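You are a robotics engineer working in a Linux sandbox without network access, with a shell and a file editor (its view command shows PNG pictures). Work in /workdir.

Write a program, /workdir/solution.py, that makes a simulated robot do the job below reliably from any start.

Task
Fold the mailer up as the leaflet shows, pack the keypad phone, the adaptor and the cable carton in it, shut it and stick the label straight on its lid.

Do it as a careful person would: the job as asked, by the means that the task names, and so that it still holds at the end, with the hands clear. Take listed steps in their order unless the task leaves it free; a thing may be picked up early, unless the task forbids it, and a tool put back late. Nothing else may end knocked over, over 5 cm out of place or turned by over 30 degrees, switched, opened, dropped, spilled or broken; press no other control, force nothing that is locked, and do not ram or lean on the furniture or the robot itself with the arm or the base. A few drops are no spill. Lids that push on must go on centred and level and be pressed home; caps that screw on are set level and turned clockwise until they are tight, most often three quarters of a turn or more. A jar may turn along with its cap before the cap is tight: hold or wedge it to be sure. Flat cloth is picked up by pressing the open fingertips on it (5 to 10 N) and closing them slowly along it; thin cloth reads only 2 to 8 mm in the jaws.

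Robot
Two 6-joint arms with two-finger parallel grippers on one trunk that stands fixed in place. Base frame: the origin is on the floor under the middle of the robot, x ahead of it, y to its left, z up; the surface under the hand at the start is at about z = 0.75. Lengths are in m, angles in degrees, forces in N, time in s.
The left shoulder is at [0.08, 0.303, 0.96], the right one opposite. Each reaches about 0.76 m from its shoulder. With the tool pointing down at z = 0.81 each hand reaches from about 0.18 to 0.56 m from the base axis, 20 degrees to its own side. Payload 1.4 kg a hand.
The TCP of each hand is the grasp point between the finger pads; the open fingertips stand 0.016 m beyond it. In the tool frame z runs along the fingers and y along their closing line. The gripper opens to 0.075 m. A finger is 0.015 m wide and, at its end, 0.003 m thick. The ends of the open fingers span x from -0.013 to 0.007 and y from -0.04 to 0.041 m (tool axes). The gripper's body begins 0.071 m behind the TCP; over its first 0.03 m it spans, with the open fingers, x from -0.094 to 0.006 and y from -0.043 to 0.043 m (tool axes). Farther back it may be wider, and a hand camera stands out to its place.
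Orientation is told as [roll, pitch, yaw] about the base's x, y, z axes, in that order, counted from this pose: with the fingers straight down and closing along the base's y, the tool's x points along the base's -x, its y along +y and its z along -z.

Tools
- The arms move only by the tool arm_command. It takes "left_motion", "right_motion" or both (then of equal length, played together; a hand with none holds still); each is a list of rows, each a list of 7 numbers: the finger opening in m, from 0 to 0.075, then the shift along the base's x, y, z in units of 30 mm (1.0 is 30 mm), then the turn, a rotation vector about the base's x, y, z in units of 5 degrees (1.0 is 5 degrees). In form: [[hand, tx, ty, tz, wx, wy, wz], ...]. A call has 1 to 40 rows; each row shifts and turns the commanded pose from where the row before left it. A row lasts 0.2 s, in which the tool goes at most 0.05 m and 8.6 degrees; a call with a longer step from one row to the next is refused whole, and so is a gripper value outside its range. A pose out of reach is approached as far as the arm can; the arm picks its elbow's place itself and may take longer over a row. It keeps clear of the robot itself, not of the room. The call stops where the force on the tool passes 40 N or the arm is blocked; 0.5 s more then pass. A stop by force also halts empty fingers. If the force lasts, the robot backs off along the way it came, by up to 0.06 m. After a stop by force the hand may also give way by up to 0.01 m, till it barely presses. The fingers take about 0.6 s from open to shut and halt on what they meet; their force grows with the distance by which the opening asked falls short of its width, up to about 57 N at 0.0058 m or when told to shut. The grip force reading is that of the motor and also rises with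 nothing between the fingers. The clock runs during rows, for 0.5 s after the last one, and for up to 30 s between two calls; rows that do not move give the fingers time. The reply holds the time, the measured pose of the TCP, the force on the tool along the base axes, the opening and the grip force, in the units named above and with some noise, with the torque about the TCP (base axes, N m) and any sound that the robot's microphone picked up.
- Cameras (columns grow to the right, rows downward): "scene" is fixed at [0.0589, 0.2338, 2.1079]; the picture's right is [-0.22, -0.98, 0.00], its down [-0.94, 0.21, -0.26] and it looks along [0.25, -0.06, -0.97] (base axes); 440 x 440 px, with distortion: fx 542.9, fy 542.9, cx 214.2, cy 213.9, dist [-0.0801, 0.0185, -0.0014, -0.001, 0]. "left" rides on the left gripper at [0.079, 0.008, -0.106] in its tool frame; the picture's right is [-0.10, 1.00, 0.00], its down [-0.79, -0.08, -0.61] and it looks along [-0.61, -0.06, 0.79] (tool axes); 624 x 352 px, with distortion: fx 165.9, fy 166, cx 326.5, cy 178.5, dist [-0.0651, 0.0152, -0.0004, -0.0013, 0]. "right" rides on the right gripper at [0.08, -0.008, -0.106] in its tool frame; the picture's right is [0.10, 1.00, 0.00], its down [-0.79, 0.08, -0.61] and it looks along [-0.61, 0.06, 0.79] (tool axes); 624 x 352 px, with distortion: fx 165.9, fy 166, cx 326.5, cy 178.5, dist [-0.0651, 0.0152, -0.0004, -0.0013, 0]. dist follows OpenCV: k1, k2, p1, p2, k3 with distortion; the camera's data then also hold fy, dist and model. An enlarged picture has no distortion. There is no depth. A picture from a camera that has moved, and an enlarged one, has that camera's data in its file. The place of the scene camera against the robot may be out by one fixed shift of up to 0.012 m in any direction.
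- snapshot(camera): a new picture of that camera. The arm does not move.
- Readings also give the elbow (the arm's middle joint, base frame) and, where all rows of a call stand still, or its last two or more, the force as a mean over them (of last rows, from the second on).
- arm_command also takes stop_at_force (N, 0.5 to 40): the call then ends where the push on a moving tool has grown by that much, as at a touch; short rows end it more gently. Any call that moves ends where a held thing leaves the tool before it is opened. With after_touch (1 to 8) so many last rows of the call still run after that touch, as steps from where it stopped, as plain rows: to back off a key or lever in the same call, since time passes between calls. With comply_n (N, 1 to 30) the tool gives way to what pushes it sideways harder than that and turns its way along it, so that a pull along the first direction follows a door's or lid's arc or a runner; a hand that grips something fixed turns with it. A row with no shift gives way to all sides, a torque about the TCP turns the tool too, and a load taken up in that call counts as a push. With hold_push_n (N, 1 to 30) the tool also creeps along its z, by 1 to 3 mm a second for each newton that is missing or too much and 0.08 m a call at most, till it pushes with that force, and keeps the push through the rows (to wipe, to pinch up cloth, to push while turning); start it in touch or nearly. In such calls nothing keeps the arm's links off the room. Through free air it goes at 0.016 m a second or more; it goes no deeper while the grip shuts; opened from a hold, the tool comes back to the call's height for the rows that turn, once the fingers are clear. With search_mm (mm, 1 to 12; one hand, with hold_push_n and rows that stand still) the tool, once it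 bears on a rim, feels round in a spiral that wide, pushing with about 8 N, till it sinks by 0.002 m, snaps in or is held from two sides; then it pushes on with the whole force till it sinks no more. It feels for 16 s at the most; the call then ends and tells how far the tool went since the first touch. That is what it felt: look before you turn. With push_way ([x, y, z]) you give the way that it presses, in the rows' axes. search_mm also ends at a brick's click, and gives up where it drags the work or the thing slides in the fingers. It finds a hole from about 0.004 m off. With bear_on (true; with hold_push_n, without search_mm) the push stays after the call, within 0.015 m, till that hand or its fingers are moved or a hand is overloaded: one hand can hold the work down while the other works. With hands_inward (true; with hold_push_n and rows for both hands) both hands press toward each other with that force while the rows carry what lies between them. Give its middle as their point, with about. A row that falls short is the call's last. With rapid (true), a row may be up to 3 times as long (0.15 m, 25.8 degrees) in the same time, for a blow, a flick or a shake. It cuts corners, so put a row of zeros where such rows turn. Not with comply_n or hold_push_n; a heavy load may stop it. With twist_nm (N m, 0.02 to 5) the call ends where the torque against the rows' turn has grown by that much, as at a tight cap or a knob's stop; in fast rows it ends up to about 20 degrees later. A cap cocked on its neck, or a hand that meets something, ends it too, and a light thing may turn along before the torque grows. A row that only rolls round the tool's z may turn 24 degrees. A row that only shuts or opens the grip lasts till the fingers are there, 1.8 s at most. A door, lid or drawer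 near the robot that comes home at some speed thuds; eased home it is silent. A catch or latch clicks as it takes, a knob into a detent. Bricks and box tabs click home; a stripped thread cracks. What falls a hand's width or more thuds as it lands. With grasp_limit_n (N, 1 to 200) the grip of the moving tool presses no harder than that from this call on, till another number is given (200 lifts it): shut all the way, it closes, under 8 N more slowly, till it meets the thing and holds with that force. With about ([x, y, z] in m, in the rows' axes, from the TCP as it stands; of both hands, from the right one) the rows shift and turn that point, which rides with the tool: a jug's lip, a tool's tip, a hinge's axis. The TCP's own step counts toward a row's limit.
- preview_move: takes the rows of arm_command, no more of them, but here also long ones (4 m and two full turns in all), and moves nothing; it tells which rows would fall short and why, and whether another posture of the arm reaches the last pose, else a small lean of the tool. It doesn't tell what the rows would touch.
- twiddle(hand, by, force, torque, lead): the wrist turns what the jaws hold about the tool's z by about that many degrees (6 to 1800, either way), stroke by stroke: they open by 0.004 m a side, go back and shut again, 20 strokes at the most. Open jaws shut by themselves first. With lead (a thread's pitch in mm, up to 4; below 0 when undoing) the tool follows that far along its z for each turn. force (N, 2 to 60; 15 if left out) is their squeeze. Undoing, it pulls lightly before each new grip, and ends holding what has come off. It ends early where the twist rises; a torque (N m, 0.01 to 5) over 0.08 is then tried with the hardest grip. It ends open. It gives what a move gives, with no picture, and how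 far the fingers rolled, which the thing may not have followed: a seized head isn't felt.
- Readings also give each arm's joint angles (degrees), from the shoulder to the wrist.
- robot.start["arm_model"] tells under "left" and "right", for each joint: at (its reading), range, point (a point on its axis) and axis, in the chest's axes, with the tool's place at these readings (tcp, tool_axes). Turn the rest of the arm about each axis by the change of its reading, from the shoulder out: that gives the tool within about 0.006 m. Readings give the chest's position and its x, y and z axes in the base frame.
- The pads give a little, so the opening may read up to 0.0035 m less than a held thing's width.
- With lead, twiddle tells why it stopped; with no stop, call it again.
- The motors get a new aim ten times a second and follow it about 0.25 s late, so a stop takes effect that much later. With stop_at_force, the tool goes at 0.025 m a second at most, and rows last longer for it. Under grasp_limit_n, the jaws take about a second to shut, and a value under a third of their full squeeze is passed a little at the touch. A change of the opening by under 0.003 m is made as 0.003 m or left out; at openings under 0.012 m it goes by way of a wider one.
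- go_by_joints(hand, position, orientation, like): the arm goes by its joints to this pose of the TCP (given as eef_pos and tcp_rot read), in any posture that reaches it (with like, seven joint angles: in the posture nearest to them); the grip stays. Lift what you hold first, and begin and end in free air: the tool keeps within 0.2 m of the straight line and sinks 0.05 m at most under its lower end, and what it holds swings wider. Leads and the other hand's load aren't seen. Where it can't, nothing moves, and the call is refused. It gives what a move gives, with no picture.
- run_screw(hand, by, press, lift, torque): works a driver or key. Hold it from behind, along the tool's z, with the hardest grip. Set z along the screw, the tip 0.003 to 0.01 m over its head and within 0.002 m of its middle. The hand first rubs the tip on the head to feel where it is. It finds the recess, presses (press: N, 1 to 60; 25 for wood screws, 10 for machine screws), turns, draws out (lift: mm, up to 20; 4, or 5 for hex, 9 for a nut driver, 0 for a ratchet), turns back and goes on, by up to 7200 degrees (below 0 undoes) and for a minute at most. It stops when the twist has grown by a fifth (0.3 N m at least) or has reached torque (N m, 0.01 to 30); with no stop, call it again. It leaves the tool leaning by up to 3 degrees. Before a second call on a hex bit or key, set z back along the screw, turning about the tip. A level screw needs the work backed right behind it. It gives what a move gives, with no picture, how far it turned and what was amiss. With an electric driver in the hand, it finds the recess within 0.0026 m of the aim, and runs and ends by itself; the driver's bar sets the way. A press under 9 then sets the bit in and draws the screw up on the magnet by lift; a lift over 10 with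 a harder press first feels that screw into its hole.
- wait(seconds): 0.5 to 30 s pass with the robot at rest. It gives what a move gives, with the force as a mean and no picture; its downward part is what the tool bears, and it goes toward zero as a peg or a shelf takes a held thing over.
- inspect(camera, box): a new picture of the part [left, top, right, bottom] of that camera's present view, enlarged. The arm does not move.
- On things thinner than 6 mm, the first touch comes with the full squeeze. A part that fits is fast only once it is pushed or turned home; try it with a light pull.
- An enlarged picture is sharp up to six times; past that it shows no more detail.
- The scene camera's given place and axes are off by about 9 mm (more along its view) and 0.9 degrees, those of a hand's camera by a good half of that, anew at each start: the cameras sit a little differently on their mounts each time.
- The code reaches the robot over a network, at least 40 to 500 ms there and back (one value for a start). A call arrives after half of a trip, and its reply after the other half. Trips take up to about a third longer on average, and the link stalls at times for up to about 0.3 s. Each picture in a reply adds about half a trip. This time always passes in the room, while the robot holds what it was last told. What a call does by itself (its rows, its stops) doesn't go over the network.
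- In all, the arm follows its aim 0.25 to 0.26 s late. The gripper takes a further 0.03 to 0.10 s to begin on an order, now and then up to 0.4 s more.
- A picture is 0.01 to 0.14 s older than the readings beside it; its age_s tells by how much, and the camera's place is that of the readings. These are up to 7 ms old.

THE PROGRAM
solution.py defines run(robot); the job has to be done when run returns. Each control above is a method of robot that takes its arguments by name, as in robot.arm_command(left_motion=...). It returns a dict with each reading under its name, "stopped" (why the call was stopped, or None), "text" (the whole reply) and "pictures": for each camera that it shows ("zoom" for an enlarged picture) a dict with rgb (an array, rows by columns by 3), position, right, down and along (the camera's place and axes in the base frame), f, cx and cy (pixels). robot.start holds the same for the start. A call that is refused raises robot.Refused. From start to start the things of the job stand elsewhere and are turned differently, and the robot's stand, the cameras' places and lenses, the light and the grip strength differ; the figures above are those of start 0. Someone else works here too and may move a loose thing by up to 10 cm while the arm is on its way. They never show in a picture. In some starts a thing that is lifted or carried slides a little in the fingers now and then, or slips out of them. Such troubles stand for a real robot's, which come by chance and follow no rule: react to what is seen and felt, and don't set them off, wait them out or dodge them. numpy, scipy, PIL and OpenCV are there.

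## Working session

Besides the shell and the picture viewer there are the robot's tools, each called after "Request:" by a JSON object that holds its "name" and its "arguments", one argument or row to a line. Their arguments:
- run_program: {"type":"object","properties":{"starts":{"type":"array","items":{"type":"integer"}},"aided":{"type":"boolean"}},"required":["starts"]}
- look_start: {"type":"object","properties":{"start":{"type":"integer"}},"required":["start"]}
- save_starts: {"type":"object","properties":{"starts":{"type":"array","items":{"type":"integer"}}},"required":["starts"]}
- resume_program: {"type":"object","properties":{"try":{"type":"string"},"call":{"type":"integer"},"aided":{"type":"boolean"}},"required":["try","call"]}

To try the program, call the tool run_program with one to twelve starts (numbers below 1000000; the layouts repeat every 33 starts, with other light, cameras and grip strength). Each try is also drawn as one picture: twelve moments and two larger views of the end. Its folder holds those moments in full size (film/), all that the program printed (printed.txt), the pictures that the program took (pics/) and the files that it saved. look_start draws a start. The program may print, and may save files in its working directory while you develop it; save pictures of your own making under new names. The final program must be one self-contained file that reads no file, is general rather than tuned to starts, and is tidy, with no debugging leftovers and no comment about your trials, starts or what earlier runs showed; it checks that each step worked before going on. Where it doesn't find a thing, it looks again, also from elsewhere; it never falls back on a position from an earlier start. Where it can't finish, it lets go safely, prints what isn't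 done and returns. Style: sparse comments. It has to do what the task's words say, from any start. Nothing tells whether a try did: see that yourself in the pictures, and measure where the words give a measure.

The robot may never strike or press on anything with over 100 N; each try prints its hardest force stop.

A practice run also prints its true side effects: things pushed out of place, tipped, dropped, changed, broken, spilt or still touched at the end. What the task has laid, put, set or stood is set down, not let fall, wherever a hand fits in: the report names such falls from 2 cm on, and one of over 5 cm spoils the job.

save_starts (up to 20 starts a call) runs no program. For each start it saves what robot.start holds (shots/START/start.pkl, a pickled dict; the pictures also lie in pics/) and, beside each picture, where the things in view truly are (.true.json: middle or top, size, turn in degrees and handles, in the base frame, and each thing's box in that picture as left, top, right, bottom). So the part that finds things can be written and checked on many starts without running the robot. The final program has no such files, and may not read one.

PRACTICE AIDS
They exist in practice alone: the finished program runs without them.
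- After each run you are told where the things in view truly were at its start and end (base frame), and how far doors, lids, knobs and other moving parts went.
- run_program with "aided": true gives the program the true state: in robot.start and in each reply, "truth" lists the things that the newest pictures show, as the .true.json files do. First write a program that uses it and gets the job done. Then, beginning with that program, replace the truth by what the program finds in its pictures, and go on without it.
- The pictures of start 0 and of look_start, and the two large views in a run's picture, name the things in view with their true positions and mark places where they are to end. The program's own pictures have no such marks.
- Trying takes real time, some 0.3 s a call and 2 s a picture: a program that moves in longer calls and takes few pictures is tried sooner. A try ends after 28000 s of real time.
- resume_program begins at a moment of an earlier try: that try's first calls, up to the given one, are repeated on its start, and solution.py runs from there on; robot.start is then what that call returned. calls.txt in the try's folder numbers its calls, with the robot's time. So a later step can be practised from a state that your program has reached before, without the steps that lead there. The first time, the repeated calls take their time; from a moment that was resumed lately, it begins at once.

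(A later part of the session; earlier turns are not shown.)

Request:
{"name": "run_program", "arguments": {
  "starts": [2,4,17,115,117,122,123,124,126,128,129,130],
  "aided": true
}}

```text
start 2: the program ran to its end; ended at 1123 s after 749 calls; force stops 3, the hardest at 40 N; side effects: none; picture: runs/095_start2/film.png
truly, at the start (base frame, m): mailer middle [0.483, -0.068, 0.751], turned 148.0 degrees; keypad phone middle [0.381, 0.135, 0.758], turned 111.0 degrees; mailer inside top [0.481, -0.072, 0.753], turned 148.0 degrees; adaptor middle [0.494, 0.232, 0.761], turned 131.0 degrees; cable carton middle [0.721, 0.096, 0.759], turned -59.0 degrees; label middle [0.469, -0.414, 0.825], turned -79.0 degrees; mailer right lid wing middle [0.301, -0.154, 0.751], turned to 0.0 degrees (shut 90.0, open 0.0); mailer right back ear middle [0.34, -0.077, 0.751], turned to 0.0 degrees (shut 90.0, open 0.0); mailer lid middle [0.392, -0.212, 0.751], turned to -0.0 degrees (shut 90.0, open 0.0); mailer back wall middle [0.437, -0.141, 0.751], turned to -0.0 degrees (shut 90.0, open 0.0); mailer right outer wall middle [0.375, 0.0, 0.751], turned to -0.0 degrees (shut 90.0, open 0.0); mailer right wall top middle [0.345, 0.018, 0.751], turned to 0.0 degrees (shut 90.0, open 0.0); mailer right inner wall middle [0.316, 0.037, 0.751], turned to 0.0 degrees (shut 90.0, open 0.0); mailer tuck flap middle [0.35, -0.279, 0.751], turned to -0.0 degrees (shut 90.0, open 0.0); blue lead middle [0.403, 0.463, 0.752]; mailer right front ear middle [0.429, 0.065, 0.751], turned to -0.0 degrees (shut 90.0, open 0.0)
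truly, at the end (base frame, m): mailer middle [0.398, 0.061, 0.751], turned -82.0 degrees; cable carton middle [0.395, 0.09, 0.779], turned -82.0 degrees; label middle [0.395, 0.059, 0.814], turned -81.0 degrees; blue lead middle [0.403, 0.463, 0.752]; green lead middle [0.403, 0.351, 0.752]; label feeder middle [0.519, -0.405, 0.787], turned -79.0 degrees; yellow plug middle [0.514, 0.549, 0.755], turned -90.0 degrees; blue plug middle [0.51, 0.487, 0.754], turned -90.0 degrees; blue plug middle [0.511, 0.439, 0.755], turned -90.0 degrees; green plug middle [0.512, 0.375, 0.756], turned -90.0 degrees; green plug middle [0.512, 0.327, 0.756], turned -90.0 degrees
truly, parts that move: mailer right lid wing turns from 90 (shut) to 0 (open) degrees: 0 at the start, 0 to 172 on the way, 92.9 at the end; mailer right back ear turns from 90 (shut) to 0 (open) degrees: 0 at the start, -6.3 to 166.2 on the way, 89.5 at the end; mailer lid turns from 90 (shut) to 0 (open) degrees: -0 at the start, -7.5 to 91.5 on the way, 91.4 at the end; mailer back wall turns from 90 (shut) to 0 (open) degrees: -0 at the start, -0.1 to 140.2 on the way, 91.1 at the end; mailer right outer wall turns from 90 (shut) to 0 (open) degrees: -0 at the start, -0.6 to 90.4 on the way, 89.6 at the end; mailer right wall top turns from 90 (shut) to 0 (open) degrees: 0 at the start, -0.9 to 97.4 on the way, 82.6 at the end; mailer right inner wall turns from 90 (shut) to 0 (open) degrees: 0 at the start, 0 to 109.7 on the way, 96.6 at the end; mailer tuck flap turns from 90 (shut) to 0 (open) degrees: -0 at the start, -0.3 to 123.5 on the way, 88.1 at the end
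all steps

start 4: the program ran to its end; ended at 1498 s after 802 calls; force stops 0; side effects: none; picture: runs/095_start4/film.png
truly, at the start (base frame, m): mailer middle [0.406, -0.109, 0.751], turned 16.0 degrees; keypad phone middle [0.24, 0.252, 0.758], turned 155.0 degrees; mailer inside top [0.405, -0.105, 0.753], turned 16.0 degrees; adaptor middle [0.479, 0.223, 0.761], turned 14.0 degrees; cable carton middle [0.356, 0.3, 0.759], turned -62.0 degrees; label middle [0.437, -0.281, 0.825], turned -102.0 degrees; mailer left outer wall middle [0.284, -0.145, 0.751], turned to -0.0 degrees (shut 90.0, open 0.0); mailer left back ear middle [0.271, -0.061, 0.751], turned to 0.0 degrees (shut 90.0, open 0.0); mailer left wall top middle [0.25, -0.154, 0.751], turned to 0.0 degrees (shut 90.0, open 0.0); mailer back wall middle [0.382, -0.027, 0.751], turned to -0.0 degrees (shut 90.0, open 0.0); blue lead middle [0.303, 0.513, 0.752]; mailer left inner wall middle [0.217, -0.164, 0.751], turned to 0.0 degrees (shut 90.0, open 0.0); green lead middle [0.303, 0.401, 0.752]; mailer left front ear middle [0.318, -0.222, 0.751], turned to -0.0 degrees (shut 90.0, open 0.0); mailer left lid wing middle [0.256, 0.024, 0.751], turned to 0.0 degrees (shut 90.0, open 0.0); mailer front wall middle [0.43, -0.191, 0.751], turned to 0.0 degrees (shut 90.0, open 0.0)
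truly, at the end (base frame, m): mailer middle [0.559, -0.031, 0.751], turned -86.0 degrees; adaptor middle [0.572, -0.054, 0.781], turned 94.0 degrees; cable carton middle [0.573, -0.002, 0.779], turned -87.0 degrees; label middle [0.437, -0.281, 0.825], turned -102.0 degrees; blue lead middle [0.303, 0.513, 0.752]; green lead middle [0.303, 0.401, 0.752]; blue plug middle [0.41, 0.537, 0.754], turned -90.0 degrees; yellow plug middle [0.414, 0.599, 0.755], turned -90.0 degrees; blue plug middle [0.411, 0.489, 0.755], turned -90.0 degrees; green plug middle [0.412, 0.425, 0.756], turned -90.0 degrees; green plug middle [0.412, 0.377, 0.756], turned -90.0 degrees; label feeder middle [0.487, -0.292, 0.787], turned -102.0 degrees
truly, parts that move: mailer left outer wall turns from 90 (shut) to 0 (open) degrees: -0 at the start, -0 to 90.5 on the way, 89.6 at the end; mailer left back ear turns from 90 (shut) to 0 (open) degrees: 0 at the start, -12.8 to 164.6 on the way, 89.5 at the end; mailer left wall top turns from 90 (shut) to 0 (open) degrees: 0 at the start, -0.2 to 95.8 on the way, 82.4 at the end; mailer back wall turns from 90 (shut) to 0 (open) degrees: -0 at the start, -0 to 143 on the way, 90.6 at the end; mailer left inner wall turns from 90 (shut) to 0 (open) degrees: 0 at the start, -0.2 to 105.6 on the way, 96.9 at the end; mailer left front ear turns from 90 (shut) to 0 (open) degrees: -0 at the start, -0 to 172 on the way, 89.5 at the end; mailer left lid wing turns from 90 (shut) to 0 (open) degrees: 0 at the start, 0 to 172 on the way, 90.7 at the end; mailer front wall turns from 90 (shut) to 0 (open) degrees: 0 at the start, 0 to 97.6 on the way, 90.9 at the end
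exception in shut

start 17: the program ran to its end; ended at 974 s after 616 calls; force stops 1, the hardest at 40 N; side effects: none; picture: runs/095_start17/film.png
truly, at the start (base frame, m): mailer middle [0.538, 0.035, 0.751], turned 90.0 degrees; keypad phone middle [0.413, 0.391, 0.758], turned 21.0 degrees; mailer inside top [0.534, 0.035, 0.753], turned 90.0 degrees; adaptor middle [0.431, 0.252, 0.761], turned 166.0 degrees; cable carton middle [0.592, 0.378, 0.759], turned -127.0 degrees; label middle [0.621, -0.251, 0.825], turned -93.0 degrees; mailer tuck flap middle [0.289, 0.037, 0.751], turned to -0.0 degrees (shut 90.0, open 0.0); mailer left lid wing middle [0.368, -0.071, 0.751], turned to 0.0 degrees (shut 90.0, open 0.0); mailer lid middle [0.369, 0.037, 0.751], turned to -0.0 degrees (shut 90.0, open 0.0); blue lead middle [0.453, 0.613, 0.752]; green lead middle [0.453, 0.501, 0.752]; mailer left back ear middle [0.453, -0.08, 0.751], turned to 0.0 degrees (shut 90.0, open 0.0); mailer back wall middle [0.453, 0.036, 0.751], turned to -0.0 degrees (shut 90.0, open 0.0); mailer right lid wing middle [0.37, 0.144, 0.751], turned to 0.0 degrees (shut 90.0, open 0.0); mailer right back ear middle [0.455, 0.152, 0.751], turned to 0.0 degrees (shut 90.0, open 0.0); mailer left outer wall middle [0.537, -0.092, 0.751], turned to -0.0 degrees (shut 90.0, open 0.0)
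truly, at the end (base frame, m): mailer middle [0.4, 0.053, 0.751], turned -82.0 degrees; adaptor middle [0.411, 0.025, 0.781], turned -86.0 degrees; cable carton middle [0.402, 0.083, 0.779], turned -85.0 degrees; label middle [0.399, 0.053, 0.814], turned -84.0 degrees; green lead middle [0.453, 0.501, 0.752]; blue lead middle [0.453, 0.613, 0.752]; green plug middle [0.562, 0.525, 0.756], turned -90.0 degrees; blue plug middle [0.561, 0.589, 0.755], turned -90.0 degrees; green plug middle [0.562, 0.477, 0.756], turned -90.0 degrees; blue plug middle [0.56, 0.637, 0.754], turned -90.0 degrees; yellow plug middle [0.564, 0.699, 0.755], turned -90.0 degrees
truly, parts that move: mailer tuck flap turns from 90 (shut) to 0 (open) degrees: -0 at the start, -0.6 to 122.4 on the way, 88.1 at the end; mailer left lid wing turns from 90 (shut) to 0 (open) degrees: 0 at the start, 0 to 172 on the way, 92 at the end; mailer lid turns from 90 (shut) to 0 (open) degrees: -0 at the start, -8.5 to 91.5 on the way, 91.5 at the end; mailer left back ear turns from 90 (shut) to 0 (open) degrees: 0 at the start, -14.3 to 165.9 on the way, 89.5 at the end; mailer back wall turns from 90 (shut) to 0 (open) degrees: -0 at the start, -0 to 144.3 on the way, 91 at the end; mailer right lid wing turns from 90 (shut) to 0 (open) degrees: 0 at the start, -0.1 to 172 on the way, 90.1 at the end; mailer right back ear turns from 90 (shut) to 0 (open) degrees: 0 at the start, -14.3 to 163.5 on the way, 89.5 at the end; mailer left outer wall turns from 90 (shut) to 0 (open) degrees: -0 at the start, -0 to 90.4 on the way, 89.6 at the end
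all steps

start 115: the program ran to its end; ended at 944 s after 584 calls; force stops 1, the hardest at 40 N; side effects: none; picture: runs/095_start115/film.png
truly, at the start (base frame, m): mailer middle [0.442, 0.01, 0.751], turned -86.0 degrees; keypad phone middle [0.434, 0.315, 0.758], turned -68.0 degrees; mailer inside top [0.446, 0.01, 0.753], turned -86.0 degrees; adaptor middle [0.695, 0.184, 0.761], turned -19.0 degrees; cable carton middle [0.554, 0.24, 0.759], turned -63.0 degrees; label middle [0.554, -0.224, 0.825], turned -102.0 degrees; mailer right front ear middle [0.365, -0.112, 0.751], turned to -0.0 degrees (shut 90.0, open 0.0); mailer front wall middle [0.357, 0.004, 0.751], turned to 0.0 degrees (shut 90.0, open 0.0); mailer right outer wall middle [0.45, -0.118, 0.751], turned to -0.0 degrees (shut 90.0, open 0.0); mailer right wall top middle [0.452, -0.153, 0.751], turned to 0.0 degrees (shut 90.0, open 0.0); mailer right inner wall middle [0.454, -0.187, 0.751], turned to 0.0 degrees (shut 90.0, open 0.0); green lead middle [0.403, 0.451, 0.752]; blue lead middle [0.403, 0.563, 0.752]; mailer right back ear middle [0.533, -0.101, 0.751], turned to 0.0 degrees (shut 90.0, open 0.0); mailer left front ear middle [0.351, 0.12, 0.751], turned to -0.0 degrees (shut 90.0, open 0.0); mailer back wall middle [0.528, 0.015, 0.751], turned to -0.0 degrees (shut 90.0, open 0.0)
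truly, at the end (base frame, m): mailer middle [0.385, 0.064, 0.751], turned -82.0 degrees; cable carton middle [0.386, 0.093, 0.779], turned -84.0 degrees; label middle [0.386, 0.065, 0.814], turned -83.0 degrees; blue lead middle [0.403, 0.563, 0.752]; green lead middle [0.403, 0.451, 0.752]; blue plug middle [0.511, 0.539, 0.755], turned -90.0 degrees; blue plug middle [0.51, 0.587, 0.754], turned -90.0 degrees; green plug middle [0.512, 0.475, 0.756], turned -90.0 degrees; yellow plug middle [0.514, 0.649, 0.755], turned -90.0 degrees; green plug middle [0.512, 0.427, 0.756], turned -90.0 degrees; mailer left wall top middle [0.372, 0.156, 0.815], turned to 82.8 degrees (shut 90.0, open 0.0)
truly, parts that move: mailer right front ear turns from 90 (shut) to 0 (open) degrees: -0 at the start, -0 to 169.4 on the way, 89.5 at the end; mailer front wall turns from 90 (shut) to 0 (open) degrees: 0 at the start, 0 to 100.2 on the way, 89.4 at the end; mailer right outer wall turns from 90 (shut) to 0 (open) degrees: -0 at the start, -0 to 90.4 on the way, 89.6 at the end; mailer right wall top turns from 90 (shut) to 0 (open) degrees: 0 at the start, -0.9 to 97.6 on the way, 83.4 at the end; mailer right inner wall turns from 90 (shut) to 0 (open) degrees: 0 at the start, 0 to 103.8 on the way, 95.9 at the end; mailer right back ear turns from 90 (shut) to 0 (open) degrees: 0 at the start, -12.5 to 166 on the way, 89.5 at the end; mailer left front ear turns from 90 (shut) to 0 (open) degrees: -0 at the start, -0 to 172 on the way, 89.5 at the end; mailer back wall turns from 90 (shut) to 0 (open) degrees: -0 at the start, -0 to 143.1 on the way, 91 at the end
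all steps

start 117: the program ran to its end; ended at 1028 s after 676 calls; force stops 0; side effects: none; picture: runs/095_start117/film.png
truly, at the start (base frame, m): mailer middle [0.447, -0.067, 0.751], turned -118.0 degrees; keypad phone middle [0.41, 0.228, 0.758], turned 28.0 degrees; mailer inside top [0.451, -0.068, 0.753], turned -118.0 degrees; adaptor middle [0.658, 0.092, 0.761], turned -123.0 degrees; cable carton middle [0.624, 0.189, 0.759], turned 80.0 degrees; label middle [0.453, -0.413, 0.825], turned -80.0 degrees; mailer right front ear middle [0.318, -0.129, 0.751], turned to -0.0 degrees (shut 90.0, open 0.0); mailer right outer wall middle [0.386, -0.179, 0.751], turned to -0.0 degrees (shut 90.0, open 0.0); mailer right wall top middle [0.37, -0.209, 0.751], turned to 0.0 degrees (shut 90.0, open 0.0); mailer right inner wall middle [0.354, -0.239, 0.751], turned to 0.0 degrees (shut 90.0, open 0.0); mailer front wall middle [0.372, -0.026, 0.751], turned to 0.0 degrees (shut 90.0, open 0.0); mailer right back ear middle [0.466, -0.209, 0.751], turned to 0.0 degrees (shut 90.0, open 0.0); mailer left front ear middle [0.429, 0.076, 0.751], turned to -0.0 degrees (shut 90.0, open 0.0); mailer back wall middle [0.523, -0.107, 0.751], turned to -0.0 degrees (shut 90.0, open 0.0); mailer right lid wing middle [0.545, -0.242, 0.751], turned to 0.0 degrees (shut 90.0, open 0.0); mailer left outer wall middle [0.508, 0.046, 0.751], turned to -0.0 degrees (shut 90.0, open 0.0)
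truly, at the end (base frame, m): cable carton middle [0.402, 0.094, 0.779], turned 100.0 degrees; label middle [0.401, 0.063, 0.814], turned -80.0 degrees; blue lead middle [0.403, 0.463, 0.752]; label feeder middle [0.503, -0.405, 0.787], turned -80.0 degrees; green lead middle [0.403, 0.351, 0.752]; yellow plug middle [0.514, 0.549, 0.755], turned -90.0 degrees; blue plug middle [0.51, 0.487, 0.754], turned -90.0 degrees; blue plug middle [0.511, 0.439, 0.755], turned -90.0 degrees; green plug middle [0.512, 0.375, 0.756], turned -90.0 degrees; green plug middle [0.512, 0.327, 0.756], turned -90.0 degrees
truly, parts that move: mailer right front ear turns from 90 (shut) to 0 (open) degrees: -0 at the start, -0 to 169.6 on the way, 89.5 at the end; mailer right outer wall turns from 90 (shut) to 0 (open) degrees: -0 at the start, -0 to 90.4 on the way, 89.6 at the end; mailer right wall top turns from 90 (shut) to 0 (open) degrees: 0 at the start, -0.9 to 98.4 on the way, 83.4 at the end; mailer right inner wall turns from 90 (shut) to 0 (open) degrees: 0 at the start, 0 to 111.6 on the way, 95.9 at the end; mailer front wall turns from 90 (shut) to 0 (open) degrees: 0 at the start, 0 to 101.2 on the way, 89.3 at the end; mailer right back ear turns from 90 (shut) to 0 (open) degrees: 0 at the start, -12.4 to 164.2 on the way, 89.5 at the end; mailer left front ear turns from 90 (shut) to 0 (open) degrees: -0 at the start, -0 to 172 on the way, 89.5 at the end; mailer back wall turns from 90 (shut) to 0 (open) degrees: -0 at the start, -0 to 143.3 on the way, 91 at the end
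all steps

start 122: the program ran to its end; ended at 1313 s after 663 calls; force stops 2, the hardest at 40 N; side effects: none; picture: runs/095_start122/film.png
truly, at the start (base frame, m): mailer middle [0.336, -0.052, 0.751], turned -92.0 degrees; keypad phone middle [0.297, 0.299, 0.758], turned 175.0 degrees; mailer inside top [0.34, -0.052, 0.753], turned -92.0 degrees; adaptor middle [0.487, 0.351, 0.761], turned -39.0 degrees; cable carton middle [0.589, 0.182, 0.759], turned 52.0 degrees; label middle [0.433, -0.259, 0.825], turned -102.0 degrees; mailer left inner wall middle [0.342, 0.144, 0.751], turned to 0.0 degrees (shut 90.0, open 0.0); mailer left wall top middle [0.341, 0.11, 0.751], turned to 0.0 degrees (shut 90.0, open 0.0); mailer front wall middle [0.251, -0.05, 0.751], turned to -0.0 degrees (shut 90.0, open 0.0); mailer left outer wall middle [0.34, 0.075, 0.751], turned to -0.0 degrees (shut 90.0, open 0.0); mailer right front ear middle [0.249, -0.166, 0.751], turned to -0.0 degrees (shut 90.0, open 0.0); mailer left front ear middle [0.255, 0.066, 0.751], turned to -0.0 degrees (shut 90.0, open 0.0); mailer left back ear middle [0.424, 0.062, 0.751], turned to 0.0 degrees (shut 90.0, open 0.0); mailer right outer wall middle [0.333, -0.18, 0.751], turned to -0.0 degrees (shut 90.0, open 0.0); mailer right wall top middle [0.332, -0.215, 0.751], turned to 0.0 degrees (shut 90.0, open 0.0); mailer back wall middle [0.422, -0.055, 0.751], turned to -0.0 degrees (shut 90.0, open 0.0)
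truly, at the end (base frame, m): mailer middle [0.447, 0.091, 0.751], turned -83.0 degrees; adaptor middle [0.466, 0.064, 0.781], turned -83.0 degrees; cable carton middle [0.462, 0.123, 0.779], turned 97.0 degrees; label middle [0.446, 0.091, 0.814], turned -84.0 degrees; blue lead middle [0.353, 0.563, 0.752]; green lead middle [0.353, 0.451, 0.752]; blue plug middle [0.461, 0.539, 0.755], turned -90.0 degrees; blue plug middle [0.46, 0.587, 0.754], turned -90.0 degrees; green plug middle [0.462, 0.475, 0.756], turned -90.0 degrees; yellow plug middle [0.464, 0.649, 0.755], turned -90.0 degrees; green plug middle [0.462, 0.427, 0.756], turned -90.0 degrees; label feeder middle [0.483, -0.269, 0.787], turned -102.0 degrees
truly, parts that move: mailer left inner wall turns from 90 (shut) to 0 (open) degrees: 0 at the start, 0 to 111.8 on the way, 96.3 at the end; mailer left wall top turns from 90 (shut) to 0 (open) degrees: 0 at the start, 0 to 97.5 on the way, 83 at the end; mailer front wall turns from 90 (shut) to 0 (open) degrees: -0 at the start, -0 to 98.3 on the way, 89.3 at the end; mailer left outer wall turns from 90 (shut) to 0 (open) degrees: -0 at the start, -0 to 90.4 on the way, 89.6 at the end; mailer right front ear turns from 90 (shut) to 0 (open) degrees: -0 at the start, -0 to 172 on the way, 89.5 at the end; mailer left front ear turns from 90 (shut) to 0 (open) degrees: -0 at the start, -0 to 172 on the way, 89.5 at the end; mailer left back ear turns from 90 (shut) to 0 (open) degrees: 0 at the start, -14.7 to 164.6 on the way, 89.5 at the end; mailer right outer wall turns from 90 (shut) to 0 (open) degrees: -0 at the start, -0.1 to 90.4 on the way, 89.6 at the end
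all steps

start 123: the program ran to its end; ended at 311 s after 203 calls; force stops 0; side effects: mp box left dust is still touched; picture: runs/095_start123/film.png
truly, at the start (base frame, m): mailer middle [0.38, 0.088, 0.751], turned -101.0 degrees; keypad phone middle [0.56, 0.334, 0.758], turned 96.0 degrees; mailer inside top [0.384, 0.087, 0.753], turned -101.0 degrees; adaptor middle [0.666, 0.331, 0.761], turned 162.0 degrees; cable carton middle [0.405, 0.424, 0.759], turned 166.0 degrees; label middle [0.447, -0.204, 0.825], turned -86.0 degrees; mailer right front ear middle [0.276, -0.011, 0.751], turned to -0.0 degrees (shut 90.0, open 0.0); mailer right outer wall middle [0.357, -0.037, 0.751], turned to -0.0 degrees (shut 90.0, open 0.0); mailer right wall top middle [0.351, -0.072, 0.751], turned to 0.0 degrees (shut 90.0, open 0.0); mailer right inner wall middle [0.344, -0.105, 0.751], turned to 0.0 degrees (shut 90.0, open 0.0); mailer front wall middle [0.297, 0.104, 0.751], turned to -0.0 degrees (shut 90.0, open 0.0); mailer left front ear middle [0.319, 0.218, 0.751], turned to -0.0 degrees (shut 90.0, open 0.0); mailer right back ear middle [0.442, -0.042, 0.751], turned to 0.0 degrees (shut 90.0, open 0.0); mailer left outer wall middle [0.404, 0.213, 0.751], turned to -0.0 degrees (shut 90.0, open 0.0); mailer left wall top middle [0.41, 0.248, 0.751], turned to 0.0 degrees (shut 90.0, open 0.0); mailer left inner wall middle [0.416, 0.281, 0.751], turned to 0.0 degrees (shut 90.0, open 0.0)
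truly, at the end (base frame, m): mailer middle [0.267, 0.007, 0.751], turned -34.0 degrees; keypad phone middle [0.56, 0.334, 0.758], turned 96.0 degrees; mailer inside top [0.269, 0.01, 0.753], turned -34.0 degrees; adaptor middle [0.641, 0.422, 0.761], turned 163.0 degrees; cable carton middle [0.405, 0.424, 0.759], turned 166.0 degrees; label middle [0.447, -0.204, 0.825], turned -86.0 degrees; mailer left lid wing middle [0.228, 0.15, 0.855], turned to 7.9 degrees (shut 90.0, open 0.0); mailer tuck flap middle [0.34, 0.129, 0.925], turned to -1.0 degrees (shut 90.0, open 0.0); mailer lid middle [0.319, 0.092, 0.857], turned to -13.5 degrees (shut 90.0, open 0.0); mailer left back ear middle [0.204, 0.125, 0.776], turned to -1.2 degrees (shut 90.0, open 0.0); mailer back wall middle [0.301, 0.06, 0.782], turned to 71.0 degrees (shut 90.0, open 0.0); mailer left outer wall middle [0.161, 0.077, 0.746], turned to -0.0 degrees (shut 90.0, open 0.0); mailer left wall top middle [0.132, 0.096, 0.745], turned to -0.2 degrees (shut 90.0, open 0.0); mailer left inner wall middle [0.103, 0.115, 0.743], turned to -0.0 degrees (shut 90.0, open 0.0); mailer right lid wing middle [0.409, 0.033, 0.861], turned to 0.2 degrees (shut 90.0, open 0.0); mailer left front ear middle [0.128, 0.008, 0.766], turned to 0.0 degrees (shut 90.0, open 0.0)
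truly, parts that move: mailer right front ear turns from 90 (shut) to 0 (open) degrees: -0 at the start, -0.1 to 0.1 on the way, 0 at the end; mailer right outer wall turns from 90 (shut) to 0 (open) degrees: -0 at the start, -1.3 to 2.6 on the way, -1.1 at the end; mailer right wall top turns from 90 (shut) to 0 (open) degrees: 0 at the start, -0.4 to 2 on the way, -0 at the end; mailer right inner wall turns from 90 (shut) to 0 (open) degrees: 0 at the start, 0 to 1.5 on the way, 0.2 at the end; mailer front wall turns from 90 (shut) to 0 (open) degrees: -0 at the start, -0 to 96.3 on the way, 47.1 at the end; mailer left front ear turns from 90 (shut) to 0 (open) degrees: -0 at the start, -0 to -0 on the way, 0 at the end; mailer right back ear turns from 90 (shut) to 0 (open) degrees: 0 at the start, -1.7 to 0.2 on the way, -1.4 at the end; mailer left outer wall turns from 90 (shut) to 0 (open) degrees: -0 at the start, -0 to 2.1 on the way, -0 at the end
exception in fold_ends

start 124: the program ran to its end; ended at 910 s after 614 calls; force stops 2, the hardest at 40 N; side effects: none; picture: runs/095_start124/film.png
truly, at the start (base frame, m): mailer middle [0.36, -0.057, 0.751], turned -86.0 degrees; keypad phone middle [0.534, 0.164, 0.758], turned 2.0 degrees; mailer inside top [0.364, -0.057, 0.753], turned -86.0 degrees; adaptor middle [0.302, 0.255, 0.761], turned 130.0 degrees; cable carton middle [0.413, 0.299, 0.759], turned 108.0 degrees; label middle [0.451, -0.356, 0.825], turned -90.0 degrees; mailer left inner wall middle [0.345, 0.139, 0.751], turned to 0.0 degrees (shut 90.0, open 0.0); mailer left wall top middle [0.348, 0.105, 0.751], turned to 0.0 degrees (shut 90.0, open 0.0); mailer front wall middle [0.275, -0.064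, 0.751], turned to 0.0 degrees (shut 90.0, open 0.0); mailer left outer wall middle [0.35, 0.07, 0.751], turned to -0.0 degrees (shut 90.0, open 0.0); mailer right front ear middle [0.285, -0.179, 0.751], turned to -0.0 degrees (shut 90.0, open 0.0); mailer left front ear middle [0.267, 0.052, 0.751], turned to -0.0 degrees (shut 90.0, open 0.0); mailer right outer wall middle [0.37, -0.184, 0.751], turned to -0.0 degrees (shut 90.0, open 0.0); mailer right wall top middle [0.373, -0.219, 0.751], turned to 0.0 degrees (shut 90.0, open 0.0); mailer left back ear middle [0.435, 0.065, 0.751], turned to 0.0 degrees (shut 90.0, open 0.0); mailer back wall middle [0.446, -0.051, 0.751], turned to -0.0 degrees (shut 90.0, open 0.0)
truly, at the end (base frame, m): mailer middle [0.498, 0.088, 0.752], turned -79.0 degrees; mailer inside top [0.502, 0.088, 0.753], turned -79.0 degrees; adaptor middle [0.504, 0.057, 0.781], turned 101.0 degrees; cable carton middle [0.495, 0.116, 0.779], turned 101.0 degrees; label middle [0.451, -0.356, 0.825], turned -90.0 degrees; blue lead middle [0.353, 0.513, 0.752]; green lead middle [0.353, 0.401, 0.752]; blue plug middle [0.46, 0.537, 0.754], turned -90.0 degrees; yellow plug middle [0.464, 0.599, 0.755], turned -90.0 degrees; blue plug middle [0.461, 0.489, 0.755], turned -90.0 degrees; label feeder middle [0.502, -0.356, 0.787], turned -90.0 degrees; green plug middle [0.462, 0.425, 0.756], turned -90.0 degrees; green plug middle [0.462, 0.377, 0.756], turned -90.0 degrees
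truly, parts that move: mailer left inner wall turns from 90 (shut) to 0 (open) degrees: 0 at the start, 0 to 110.9 on the way, 85.3 at the end; mailer left wall top turns from 90 (shut) to 0 (open) degrees: 0 at the start, -0.1 to 97.5 on the way, 94.9 at the end; mailer front wall turns from 90 (shut) to 0 (open) degrees: 0 at the start, 0 to 98.6 on the way, 91.1 at the end; mailer left outer wall turns from 90 (shut) to 0 (open) degrees: -0 at the start, -0.1 to 90.4 on the way, 89.6 at the end; mailer right front ear turns from 90 (shut) to 0 (open) degrees: -0 at the start, -0 to 172 on the way, 89.5 at the end; mailer left front ear turns from 90 (shut) to 0 (open) degrees: -0 at the start, -0 to 172 on the way, 89.5 at the end; mailer right outer wall turns from 90 (shut) to 0 (open) degrees: -0 at the start, -0 to 90.4 on the way, 89.6 at the end; mailer right wall top turns from 90 (shut) to 0 (open) degrees: 0 at the start, -0.9 to 97.5 on the way, 82.5 at the end
exception in shut

start 126: the program ran to its end; ended at 992 s after 669 calls; force stops 1, the hardest at 40 N; side effects: none; picture: runs/095_start126/film.png
truly, at the start (base frame, m): mailer middle [0.356, -0.066, 0.751], turned -75.0 degrees; keypad phone middle [0.287, 0.312, 0.758], turned -78.0 degrees; mailer inside top [0.36, -0.065, 0.753], turned -75.0 degrees; adaptor middle [0.402, 0.307, 0.761], turned 34.0 degrees; cable carton middle [0.453, 0.196, 0.759], turned -79.0 degrees; label middle [0.368, -0.361, 0.825], turned -88.0 degrees; mailer front wall middle [0.274, -0.089, 0.751], turned to 0.0 degrees (shut 90.0, open 0.0); mailer left inner wall middle [0.304, 0.124, 0.751], turned to 0.0 degrees (shut 90.0, open 0.0); mailer right front ear middle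 [0.306, -0.2, 0.751], turned to -0.0 degrees (shut 90.0, open 0.0); mailer right outer wall middle [0.39, -0.189, 0.751], turned to -0.0 degrees (shut 90.0, open 0.0); mailer left wall top middle [0.313, 0.091, 0.751], turned to 0.0 degrees (shut 90.0, open 0.0); mailer back wall middle [0.439, -0.043, 0.751], turned to -0.0 degrees (shut 90.0, open 0.0); mailer right wall top middle [0.399, -0.223, 0.751], turned to 0.0 degrees (shut 90.0, open 0.0); mailer left outer wall middle [0.322, 0.057, 0.751], turned to -0.0 degrees (shut 90.0, open 0.0); mailer left front ear middle [0.244, 0.024, 0.751], turned to -0.0 degrees (shut 90.0, open 0.0); mailer right back ear middle [0.468, -0.156, 0.751], turned to 0.0 degrees (shut 90.0, open 0.0)
truly, at the end (base frame, m): mailer middle [0.39, 0.066, 0.751], turned -80.0 degrees; adaptor middle [0.401, 0.035, 0.781], turned 97.0 degrees; cable carton middle [0.386, 0.093, 0.779], turned -81.0 degrees; label middle [0.391, 0.063, 0.814], turned -81.0 degrees; blue lead middle [0.303, 0.513, 0.752]; green lead middle [0.303, 0.401, 0.752]; blue plug middle [0.41, 0.537, 0.754], turned -90.0 degrees; yellow plug middle [0.414, 0.599, 0.755], turned -90.0 degrees; blue plug middle [0.411, 0.489, 0.755], turned -90.0 degrees; label feeder middle [0.419, -0.36, 0.787], turned -88.0 degrees; green plug middle [0.412, 0.425, 0.756], turned -90.0 degrees; green plug middle [0.412, 0.377, 0.756], turned -90.0 degrees
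truly, parts that move: mailer front wall turns from 90 (shut) to 0 (open) degrees: 0 at the start, 0 to 97 on the way, 89.4 at the end; mailer left inner wall turns from 90 (shut) to 0 (open) degrees: 0 at the start, 0 to 110.1 on the way, 98.1 at the end; mailer right front ear turns from 90 (shut) to 0 (open) degrees: -0 at the start, -0 to 172 on the way, 89.5 at the end; mailer right outer wall turns from 90 (shut) to 0 (open) degrees: -0 at the start, -0.1 to 90.4 on the way, 89.6 at the end; mailer left wall top turns from 90 (shut) to 0 (open) degrees: 0 at the start, -0.1 to 90.8 on the way, 81.1 at the end; mailer back wall turns from 90 (shut) to 0 (open) degrees: -0 at the start, -0 to 140.2 on the way, 91 at the end; mailer right wall top turns from 90 (shut) to 0 (open) degrees: 0 at the start, -0.8 to 98.3 on the way, 81.6 at the end; mailer left outer wall turns from 90 (shut) to 0 (open) degrees: -0 at the start, -0 to 90.4 on the way, 89.6 at the end
all steps

start 128: the program ran to its end; ended at 1077 s after 665 calls; force stops 0; side effects: none; picture: runs/095_start128/film.png
truly, at the start (base frame, m): mailer middle [0.355, 0.038, 0.751], turned -76.0 degrees; keypad phone middle [0.309, 0.375, 0.758], turned 64.0 degrees; mailer inside top [0.358, 0.039, 0.753], turned -76.0 degrees; adaptor middle [0.488, 0.308, 0.761], turned -2.0 degrees; cable carton middle [0.636, 0.315, 0.759], turned -92.0 degrees; label middle [0.448, -0.258, 0.825], turned -67.0 degrees; mailer front wall middle [0.272, 0.017, 0.751], turned to 0.0 degrees (shut 90.0, open 0.0); mailer right front ear middle [0.301, -0.095, 0.751], turned to -0.0 degrees (shut 90.0, open 0.0); mailer left inner wall middle [0.307, 0.229, 0.751], turned to 0.0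 degrees (shut 90.0, open 0.0); mailer right outer wall middle [0.385, -0.086, 0.751], turned to -0.0 degrees (shut 90.0, open 0.0); mailer left wall top middle [0.315, 0.196, 0.751], turned to 0.0 degrees (shut 90.0, open 0.0); mailer right wall top middle [0.394, -0.12, 0.751], turned to 0.0 degrees (shut 90.0, open 0.0); mailer left front ear middle [0.245, 0.13, 0.751], turned to -0.0 degrees (shut 90.0, open 0.0); mailer left outer wall middle [0.324, 0.162, 0.751], turned to -0.0 degrees (shut 90.0, open 0.0); mailer left back ear middle [0.408, 0.171, 0.751], turned to 0.0 degrees (shut 90.0, open 0.0); mailer right inner wall middle [0.402, -0.153, 0.751], turned to 0.0 degrees (shut 90.0, open 0.0)
truly, at the end (base frame, m): mailer middle [0.336, 0.087, 0.751], turned -83.0 degrees; cable carton middle [0.339, 0.114, 0.779], turned -85.0 degrees; label middle [0.333, 0.085, 0.814], turned -84.0 degrees; blue lead middle [0.353, 0.613, 0.752]; green lead middle [0.353, 0.501, 0.752]; green plug middle [0.462, 0.525, 0.756], turned -90.0 degrees; blue plug middle [0.461, 0.589, 0.755], turned -90.0 degrees; blue plug middle [0.46, 0.637, 0.754], turned -90.0 degrees; green plug middle [0.462, 0.477, 0.756], turned -90.0 degrees; yellow plug middle [0.464, 0.699, 0.755], turned -90.0 degrees; label feeder middle [0.495, -0.238, 0.787], turned -67.0 degrees; mailer left wall top middle [0.325, 0.179, 0.815], turned to 80.9 degrees (shut 90.0, open 0.0); mailer left outer wall middle [0.325, 0.182, 0.783], turned to 89.6 degrees (shut 90.0, open 0.0); mailer left front ear middle [0.295, 0.176, 0.782], turned to 89.5 degrees (shut 90.0, open 0.0); mailer left inner wall middle [0.326, 0.175, 0.785], turned to 98.4 degrees (shut 90.0, open 0.0); mailer left lid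 wing middle [0.328, 0.171, 0.789], turned to 91.0 degrees (shut 90.0, open 0.0)
truly, parts that move: mailer front wall turns from 90 (shut) to 0 (open) degrees: 0 at the start, 0 to 96.1 on the way, 89.3 at the end; mailer right front ear turns from 90 (shut) to 0 (open) degrees: -0 at the start, -0.1 to 169.9 on the way, 89.5 at the end; mailer left inner wall turns from 90 (shut) to 0 (open) degrees: 0 at the start, 0 to 111 on the way, 98.4 at the end; mailer right outer wall turns from 90 (shut) to 0 (open) degrees: -0 at the start, -0.4 to 90.4 on the way, 89.6 at the end; mailer left wall top turns from 90 (shut) to 0 (open) degrees: 0 at the start, 0 to 97.2 on the way, 80.9 at the end; mailer right wall top turns from 90 (shut) to 0 (open) degrees: 0 at the start, -0.9 to 97.7 on the way, 82.2 at the end; mailer left front ear turns from 90 (shut) to 0 (open) degrees: -0 at the start, -0 to 172 on the way, 89.5 at the end; mailer left outer wall turns from 90 (shut) to 0 (open) degrees: -0 at the start, -0 to 90.5 on the way, 89.6 at the end
all steps

start 129: the program ran to its end; ended at 1014 s after 654 calls; force stops 0; side effects: none; picture: runs/095_start129/film.png
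truly, at the start (base frame, m): mailer middle [0.39, 0.009, 0.751], turned -102.0 degrees; keypad phone middle [0.403, 0.298, 0.758], turned 41.0 degrees; mailer inside top [0.394, 0.009, 0.753], turned -102.0 degrees; adaptor middle [0.518, 0.315, 0.761], turned -96.0 degrees; cable carton middle [0.575, 0.164, 0.759], turned -20.0 degrees; label middle [0.522, -0.275, 0.825], turned -112.0 degrees; mailer left front ear middle [0.333, 0.141, 0.751], turned to -0.0 degrees (shut 90.0, open 0.0); mailer left wall top middle [0.425, 0.168, 0.751], turned to 0.0 degrees (shut 90.0, open 0.0); mailer left inner wall middle [0.432, 0.201, 0.751], turned to 0.0 degrees (shut 90.0, open 0.0); mailer left outer wall middle [0.418, 0.134, 0.751], turned to -0.0 degrees (shut 90.0, open 0.0); mailer front wall middle [0.307, 0.028, 0.751], turned to -0.0 degrees (shut 90.0, open 0.0); mailer left back ear middle [0.497, 0.105, 0.751], turned to 0.0 degrees (shut 90.0, open 0.0); green lead middle [0.403, 0.401, 0.752]; green plug middle [0.512, 0.377, 0.756], turned -90.0 degrees; mailer back wall middle [0.474, -0.009, 0.751], turned to -0.0 degrees (shut 90.0, open 0.0); mailer right inner wall middle [0.349, -0.183, 0.751], turned to 0.0 degrees (shut 90.0, open 0.0)
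truly, at the end (base frame, m): mailer middle [0.376, 0.063, 0.751], turned -84.0 degrees; cable carton middle [0.377, 0.093, 0.779], turned -87.0 degrees; label middle [0.378, 0.06, 0.814], turned -85.0 degrees; blue lead middle [0.403, 0.513, 0.752]; green lead middle [0.403, 0.401, 0.752]; blue plug middle [0.51, 0.537, 0.754], turned -90.0 degrees; yellow plug middle [0.514, 0.599, 0.755], turned -90.0 degrees; blue plug middle [0.511, 0.489, 0.755], turned -90.0 degrees; green plug middle [0.512, 0.425, 0.756], turned -90.0 degrees; green plug middle [0.512, 0.377, 0.756], turned -90.0 degrees; label feeder middle [0.569, -0.294, 0.787], turned -112.0 degrees; mailer left wall top middle [0.366, 0.155, 0.815], turned to 83.2 degrees (shut 90.0, open 0.0)
truly, parts that move: mailer left front ear turns from 90 (shut) to 0 (open) degrees: -0 at the start, -0 to 172 on the way, 89.5 at the end; mailer left wall top turns from 90 (shut) to 0 (open) degrees: 0 at the start, -0.1 to 96.7 on the way, 83.2 at the end; mailer left inner wall turns from 90 (shut) to 0 (open) degrees: 0 at the start, 0 to 105.3 on the way, 96.1 at the end; mailer left outer wall turns from 90 (shut) to 0 (open) degrees: -0 at the start, -0 to 90.4 on the way, 89.6 at the end; mailer front wall turns from 90 (shut) to 0 (open) degrees: -0 at the start, -0 to 101.5 on the way, 89.3 at the end; mailer left back ear turns from 90 (shut) to 0 (open) degrees: 0 at the start, -12.4 to 164.3 on the way, 89.5 at the end; mailer back wall turns from 90 (shut) to 0 (open) degrees: -0 at the start, -0 to 143.1 on the way, 91.1 at the end; mailer right inner wall turns from 90 (shut) to 0 (open) degrees: 0 at the start, 0 to 110 on the way, 96.5 at the end
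all steps

start 130: the program ran to its end; ended at 1004 s after 686 calls; force stops 2, the hardest at 40 N; side effects: none; picture: runs/095_start130/film.png
truly, at the start (base frame, m): mailer middle [0.327, 0.004, 0.751], turned -95.0 degrees; keypad phone middle [0.343, 0.395, 0.758], turned -69.0 degrees; mailer inside top [0.331, 0.004, 0.753], turned -95.0 degrees; adaptor middle [0.455, 0.396, 0.761], turned 20.0 degrees; cable carton middle [0.515, 0.3, 0.759], turned 102.0 degrees; label middle [0.41, -0.224, 0.825], turned -86.0 degrees; mailer front wall middle [0.242, 0.011, 0.751], turned to 0.0 degrees (shut 90.0, open 0.0); mailer right front ear middle [0.234, -0.105, 0.751], turned to -0.0 degrees (shut 90.0, open 0.0); mailer right outer wall middle [0.317, -0.123, 0.751], turned to -0.0 degrees (shut 90.0, open 0.0); mailer right wall top middle [0.314, -0.158, 0.751], turned to 0.0 degrees (shut 90.0, open 0.0); mailer right inner wall middle [0.311, -0.192, 0.751], turned to 0.0 degrees (shut 90.0, open 0.0); mailer right back ear middle [0.402, -0.119, 0.751], turned to 0.0 degrees (shut 90.0, open 0.0); mailer back wall middle [0.413, -0.003, 0.751], turned to -0.0 degrees (shut 90.0, open 0.0); mailer left inner wall middle [0.343, 0.2, 0.751], turned to 0.0 degrees (shut 90.0, open 0.0); mailer left wall top middle [0.34, 0.166, 0.751], turned to 0.0 degrees (shut 90.0, open 0.0); mailer left front ear middle [0.253, 0.127, 0.751], turned to -0.0 degrees (shut 90.0, open 0.0)
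truly, at the end (base frame, m): mailer middle [0.375, 0.11, 0.751], turned -85.0 degrees; cable carton middle [0.38, 0.142, 0.779], turned -87.0 degrees; label middle [0.373, 0.108, 0.814], turned -84.0 degrees; green lead middle [0.303, 0.501, 0.752]; blue lead middle [0.303, 0.613, 0.752]; green plug middle [0.412, 0.525, 0.756], turned -90.0 degrees; blue plug middle [0.411, 0.589, 0.755], turned -90.0 degrees; green plug middle [0.412, 0.477, 0.756], turned -90.0 degrees; blue plug middle [0.41, 0.637, 0.754], turned -90.0 degrees; label feeder middle [0.461, -0.221, 0.787], turned -86.0 degrees; mailer left wall top middle [0.367, 0.203, 0.815], turned to 84.1 degrees (shut 90.0, open 0.0); mailer left front ear middle [0.336, 0.2, 0.782], turned to 89.5 degrees (shut 90.0, open 0.0); mailer left outer wall middle [0.366, 0.206, 0.783], turned to 89.6 degrees (shut 90.0, open 0.0); mailer left inner wall middle [0.367, 0.199, 0.784], turned to 95.2 degrees (shut 90.0, open 0.0); mailer left lid wing middle [0.369, 0.195, 0.789], turned to 89.1 degrees (shut 90.0, open 0.0)
truly, parts that move: mailer front wall turns from 90 (shut) to 0 (open) degrees: 0 at the start, 0 to 100.8 on the way, 89.3 at the end; mailer right front ear turns from 90 (shut) to 0 (open) degrees: -0 at the start, -1.4 to 172 on the way, 89.5 at the end; mailer right outer wall turns from 90 (shut) to 0 (open) degrees: -0 at the start, -0.5 to 90.4 on the way, 89.6 at the end; mailer right wall top turns from 90 (shut) to 0 (open) degrees: 0 at the start, -1 to 97.9 on the way, 83.7 at the end; mailer right inner wall turns from 90 (shut) to 0 (open) degrees: 0 at the start, -0.1 to 108.5 on the way, 95.6 at the end; mailer right back ear turns from 90 (shut) to 0 (open) degrees: 0 at the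 start, -12 to 161.8 on the way, 89.5 at the end; mailer back wall turns from 90 (shut) to 0 (open) degrees: -0 at the start, -0.1 to 143.2 on the way, 91.1 at the end; mailer left inner wall turns from 90 (shut) to 0 (open) degrees: 0 at the start, -0.2 to 107.2 on the way, 95.2 at the end
all steps
```

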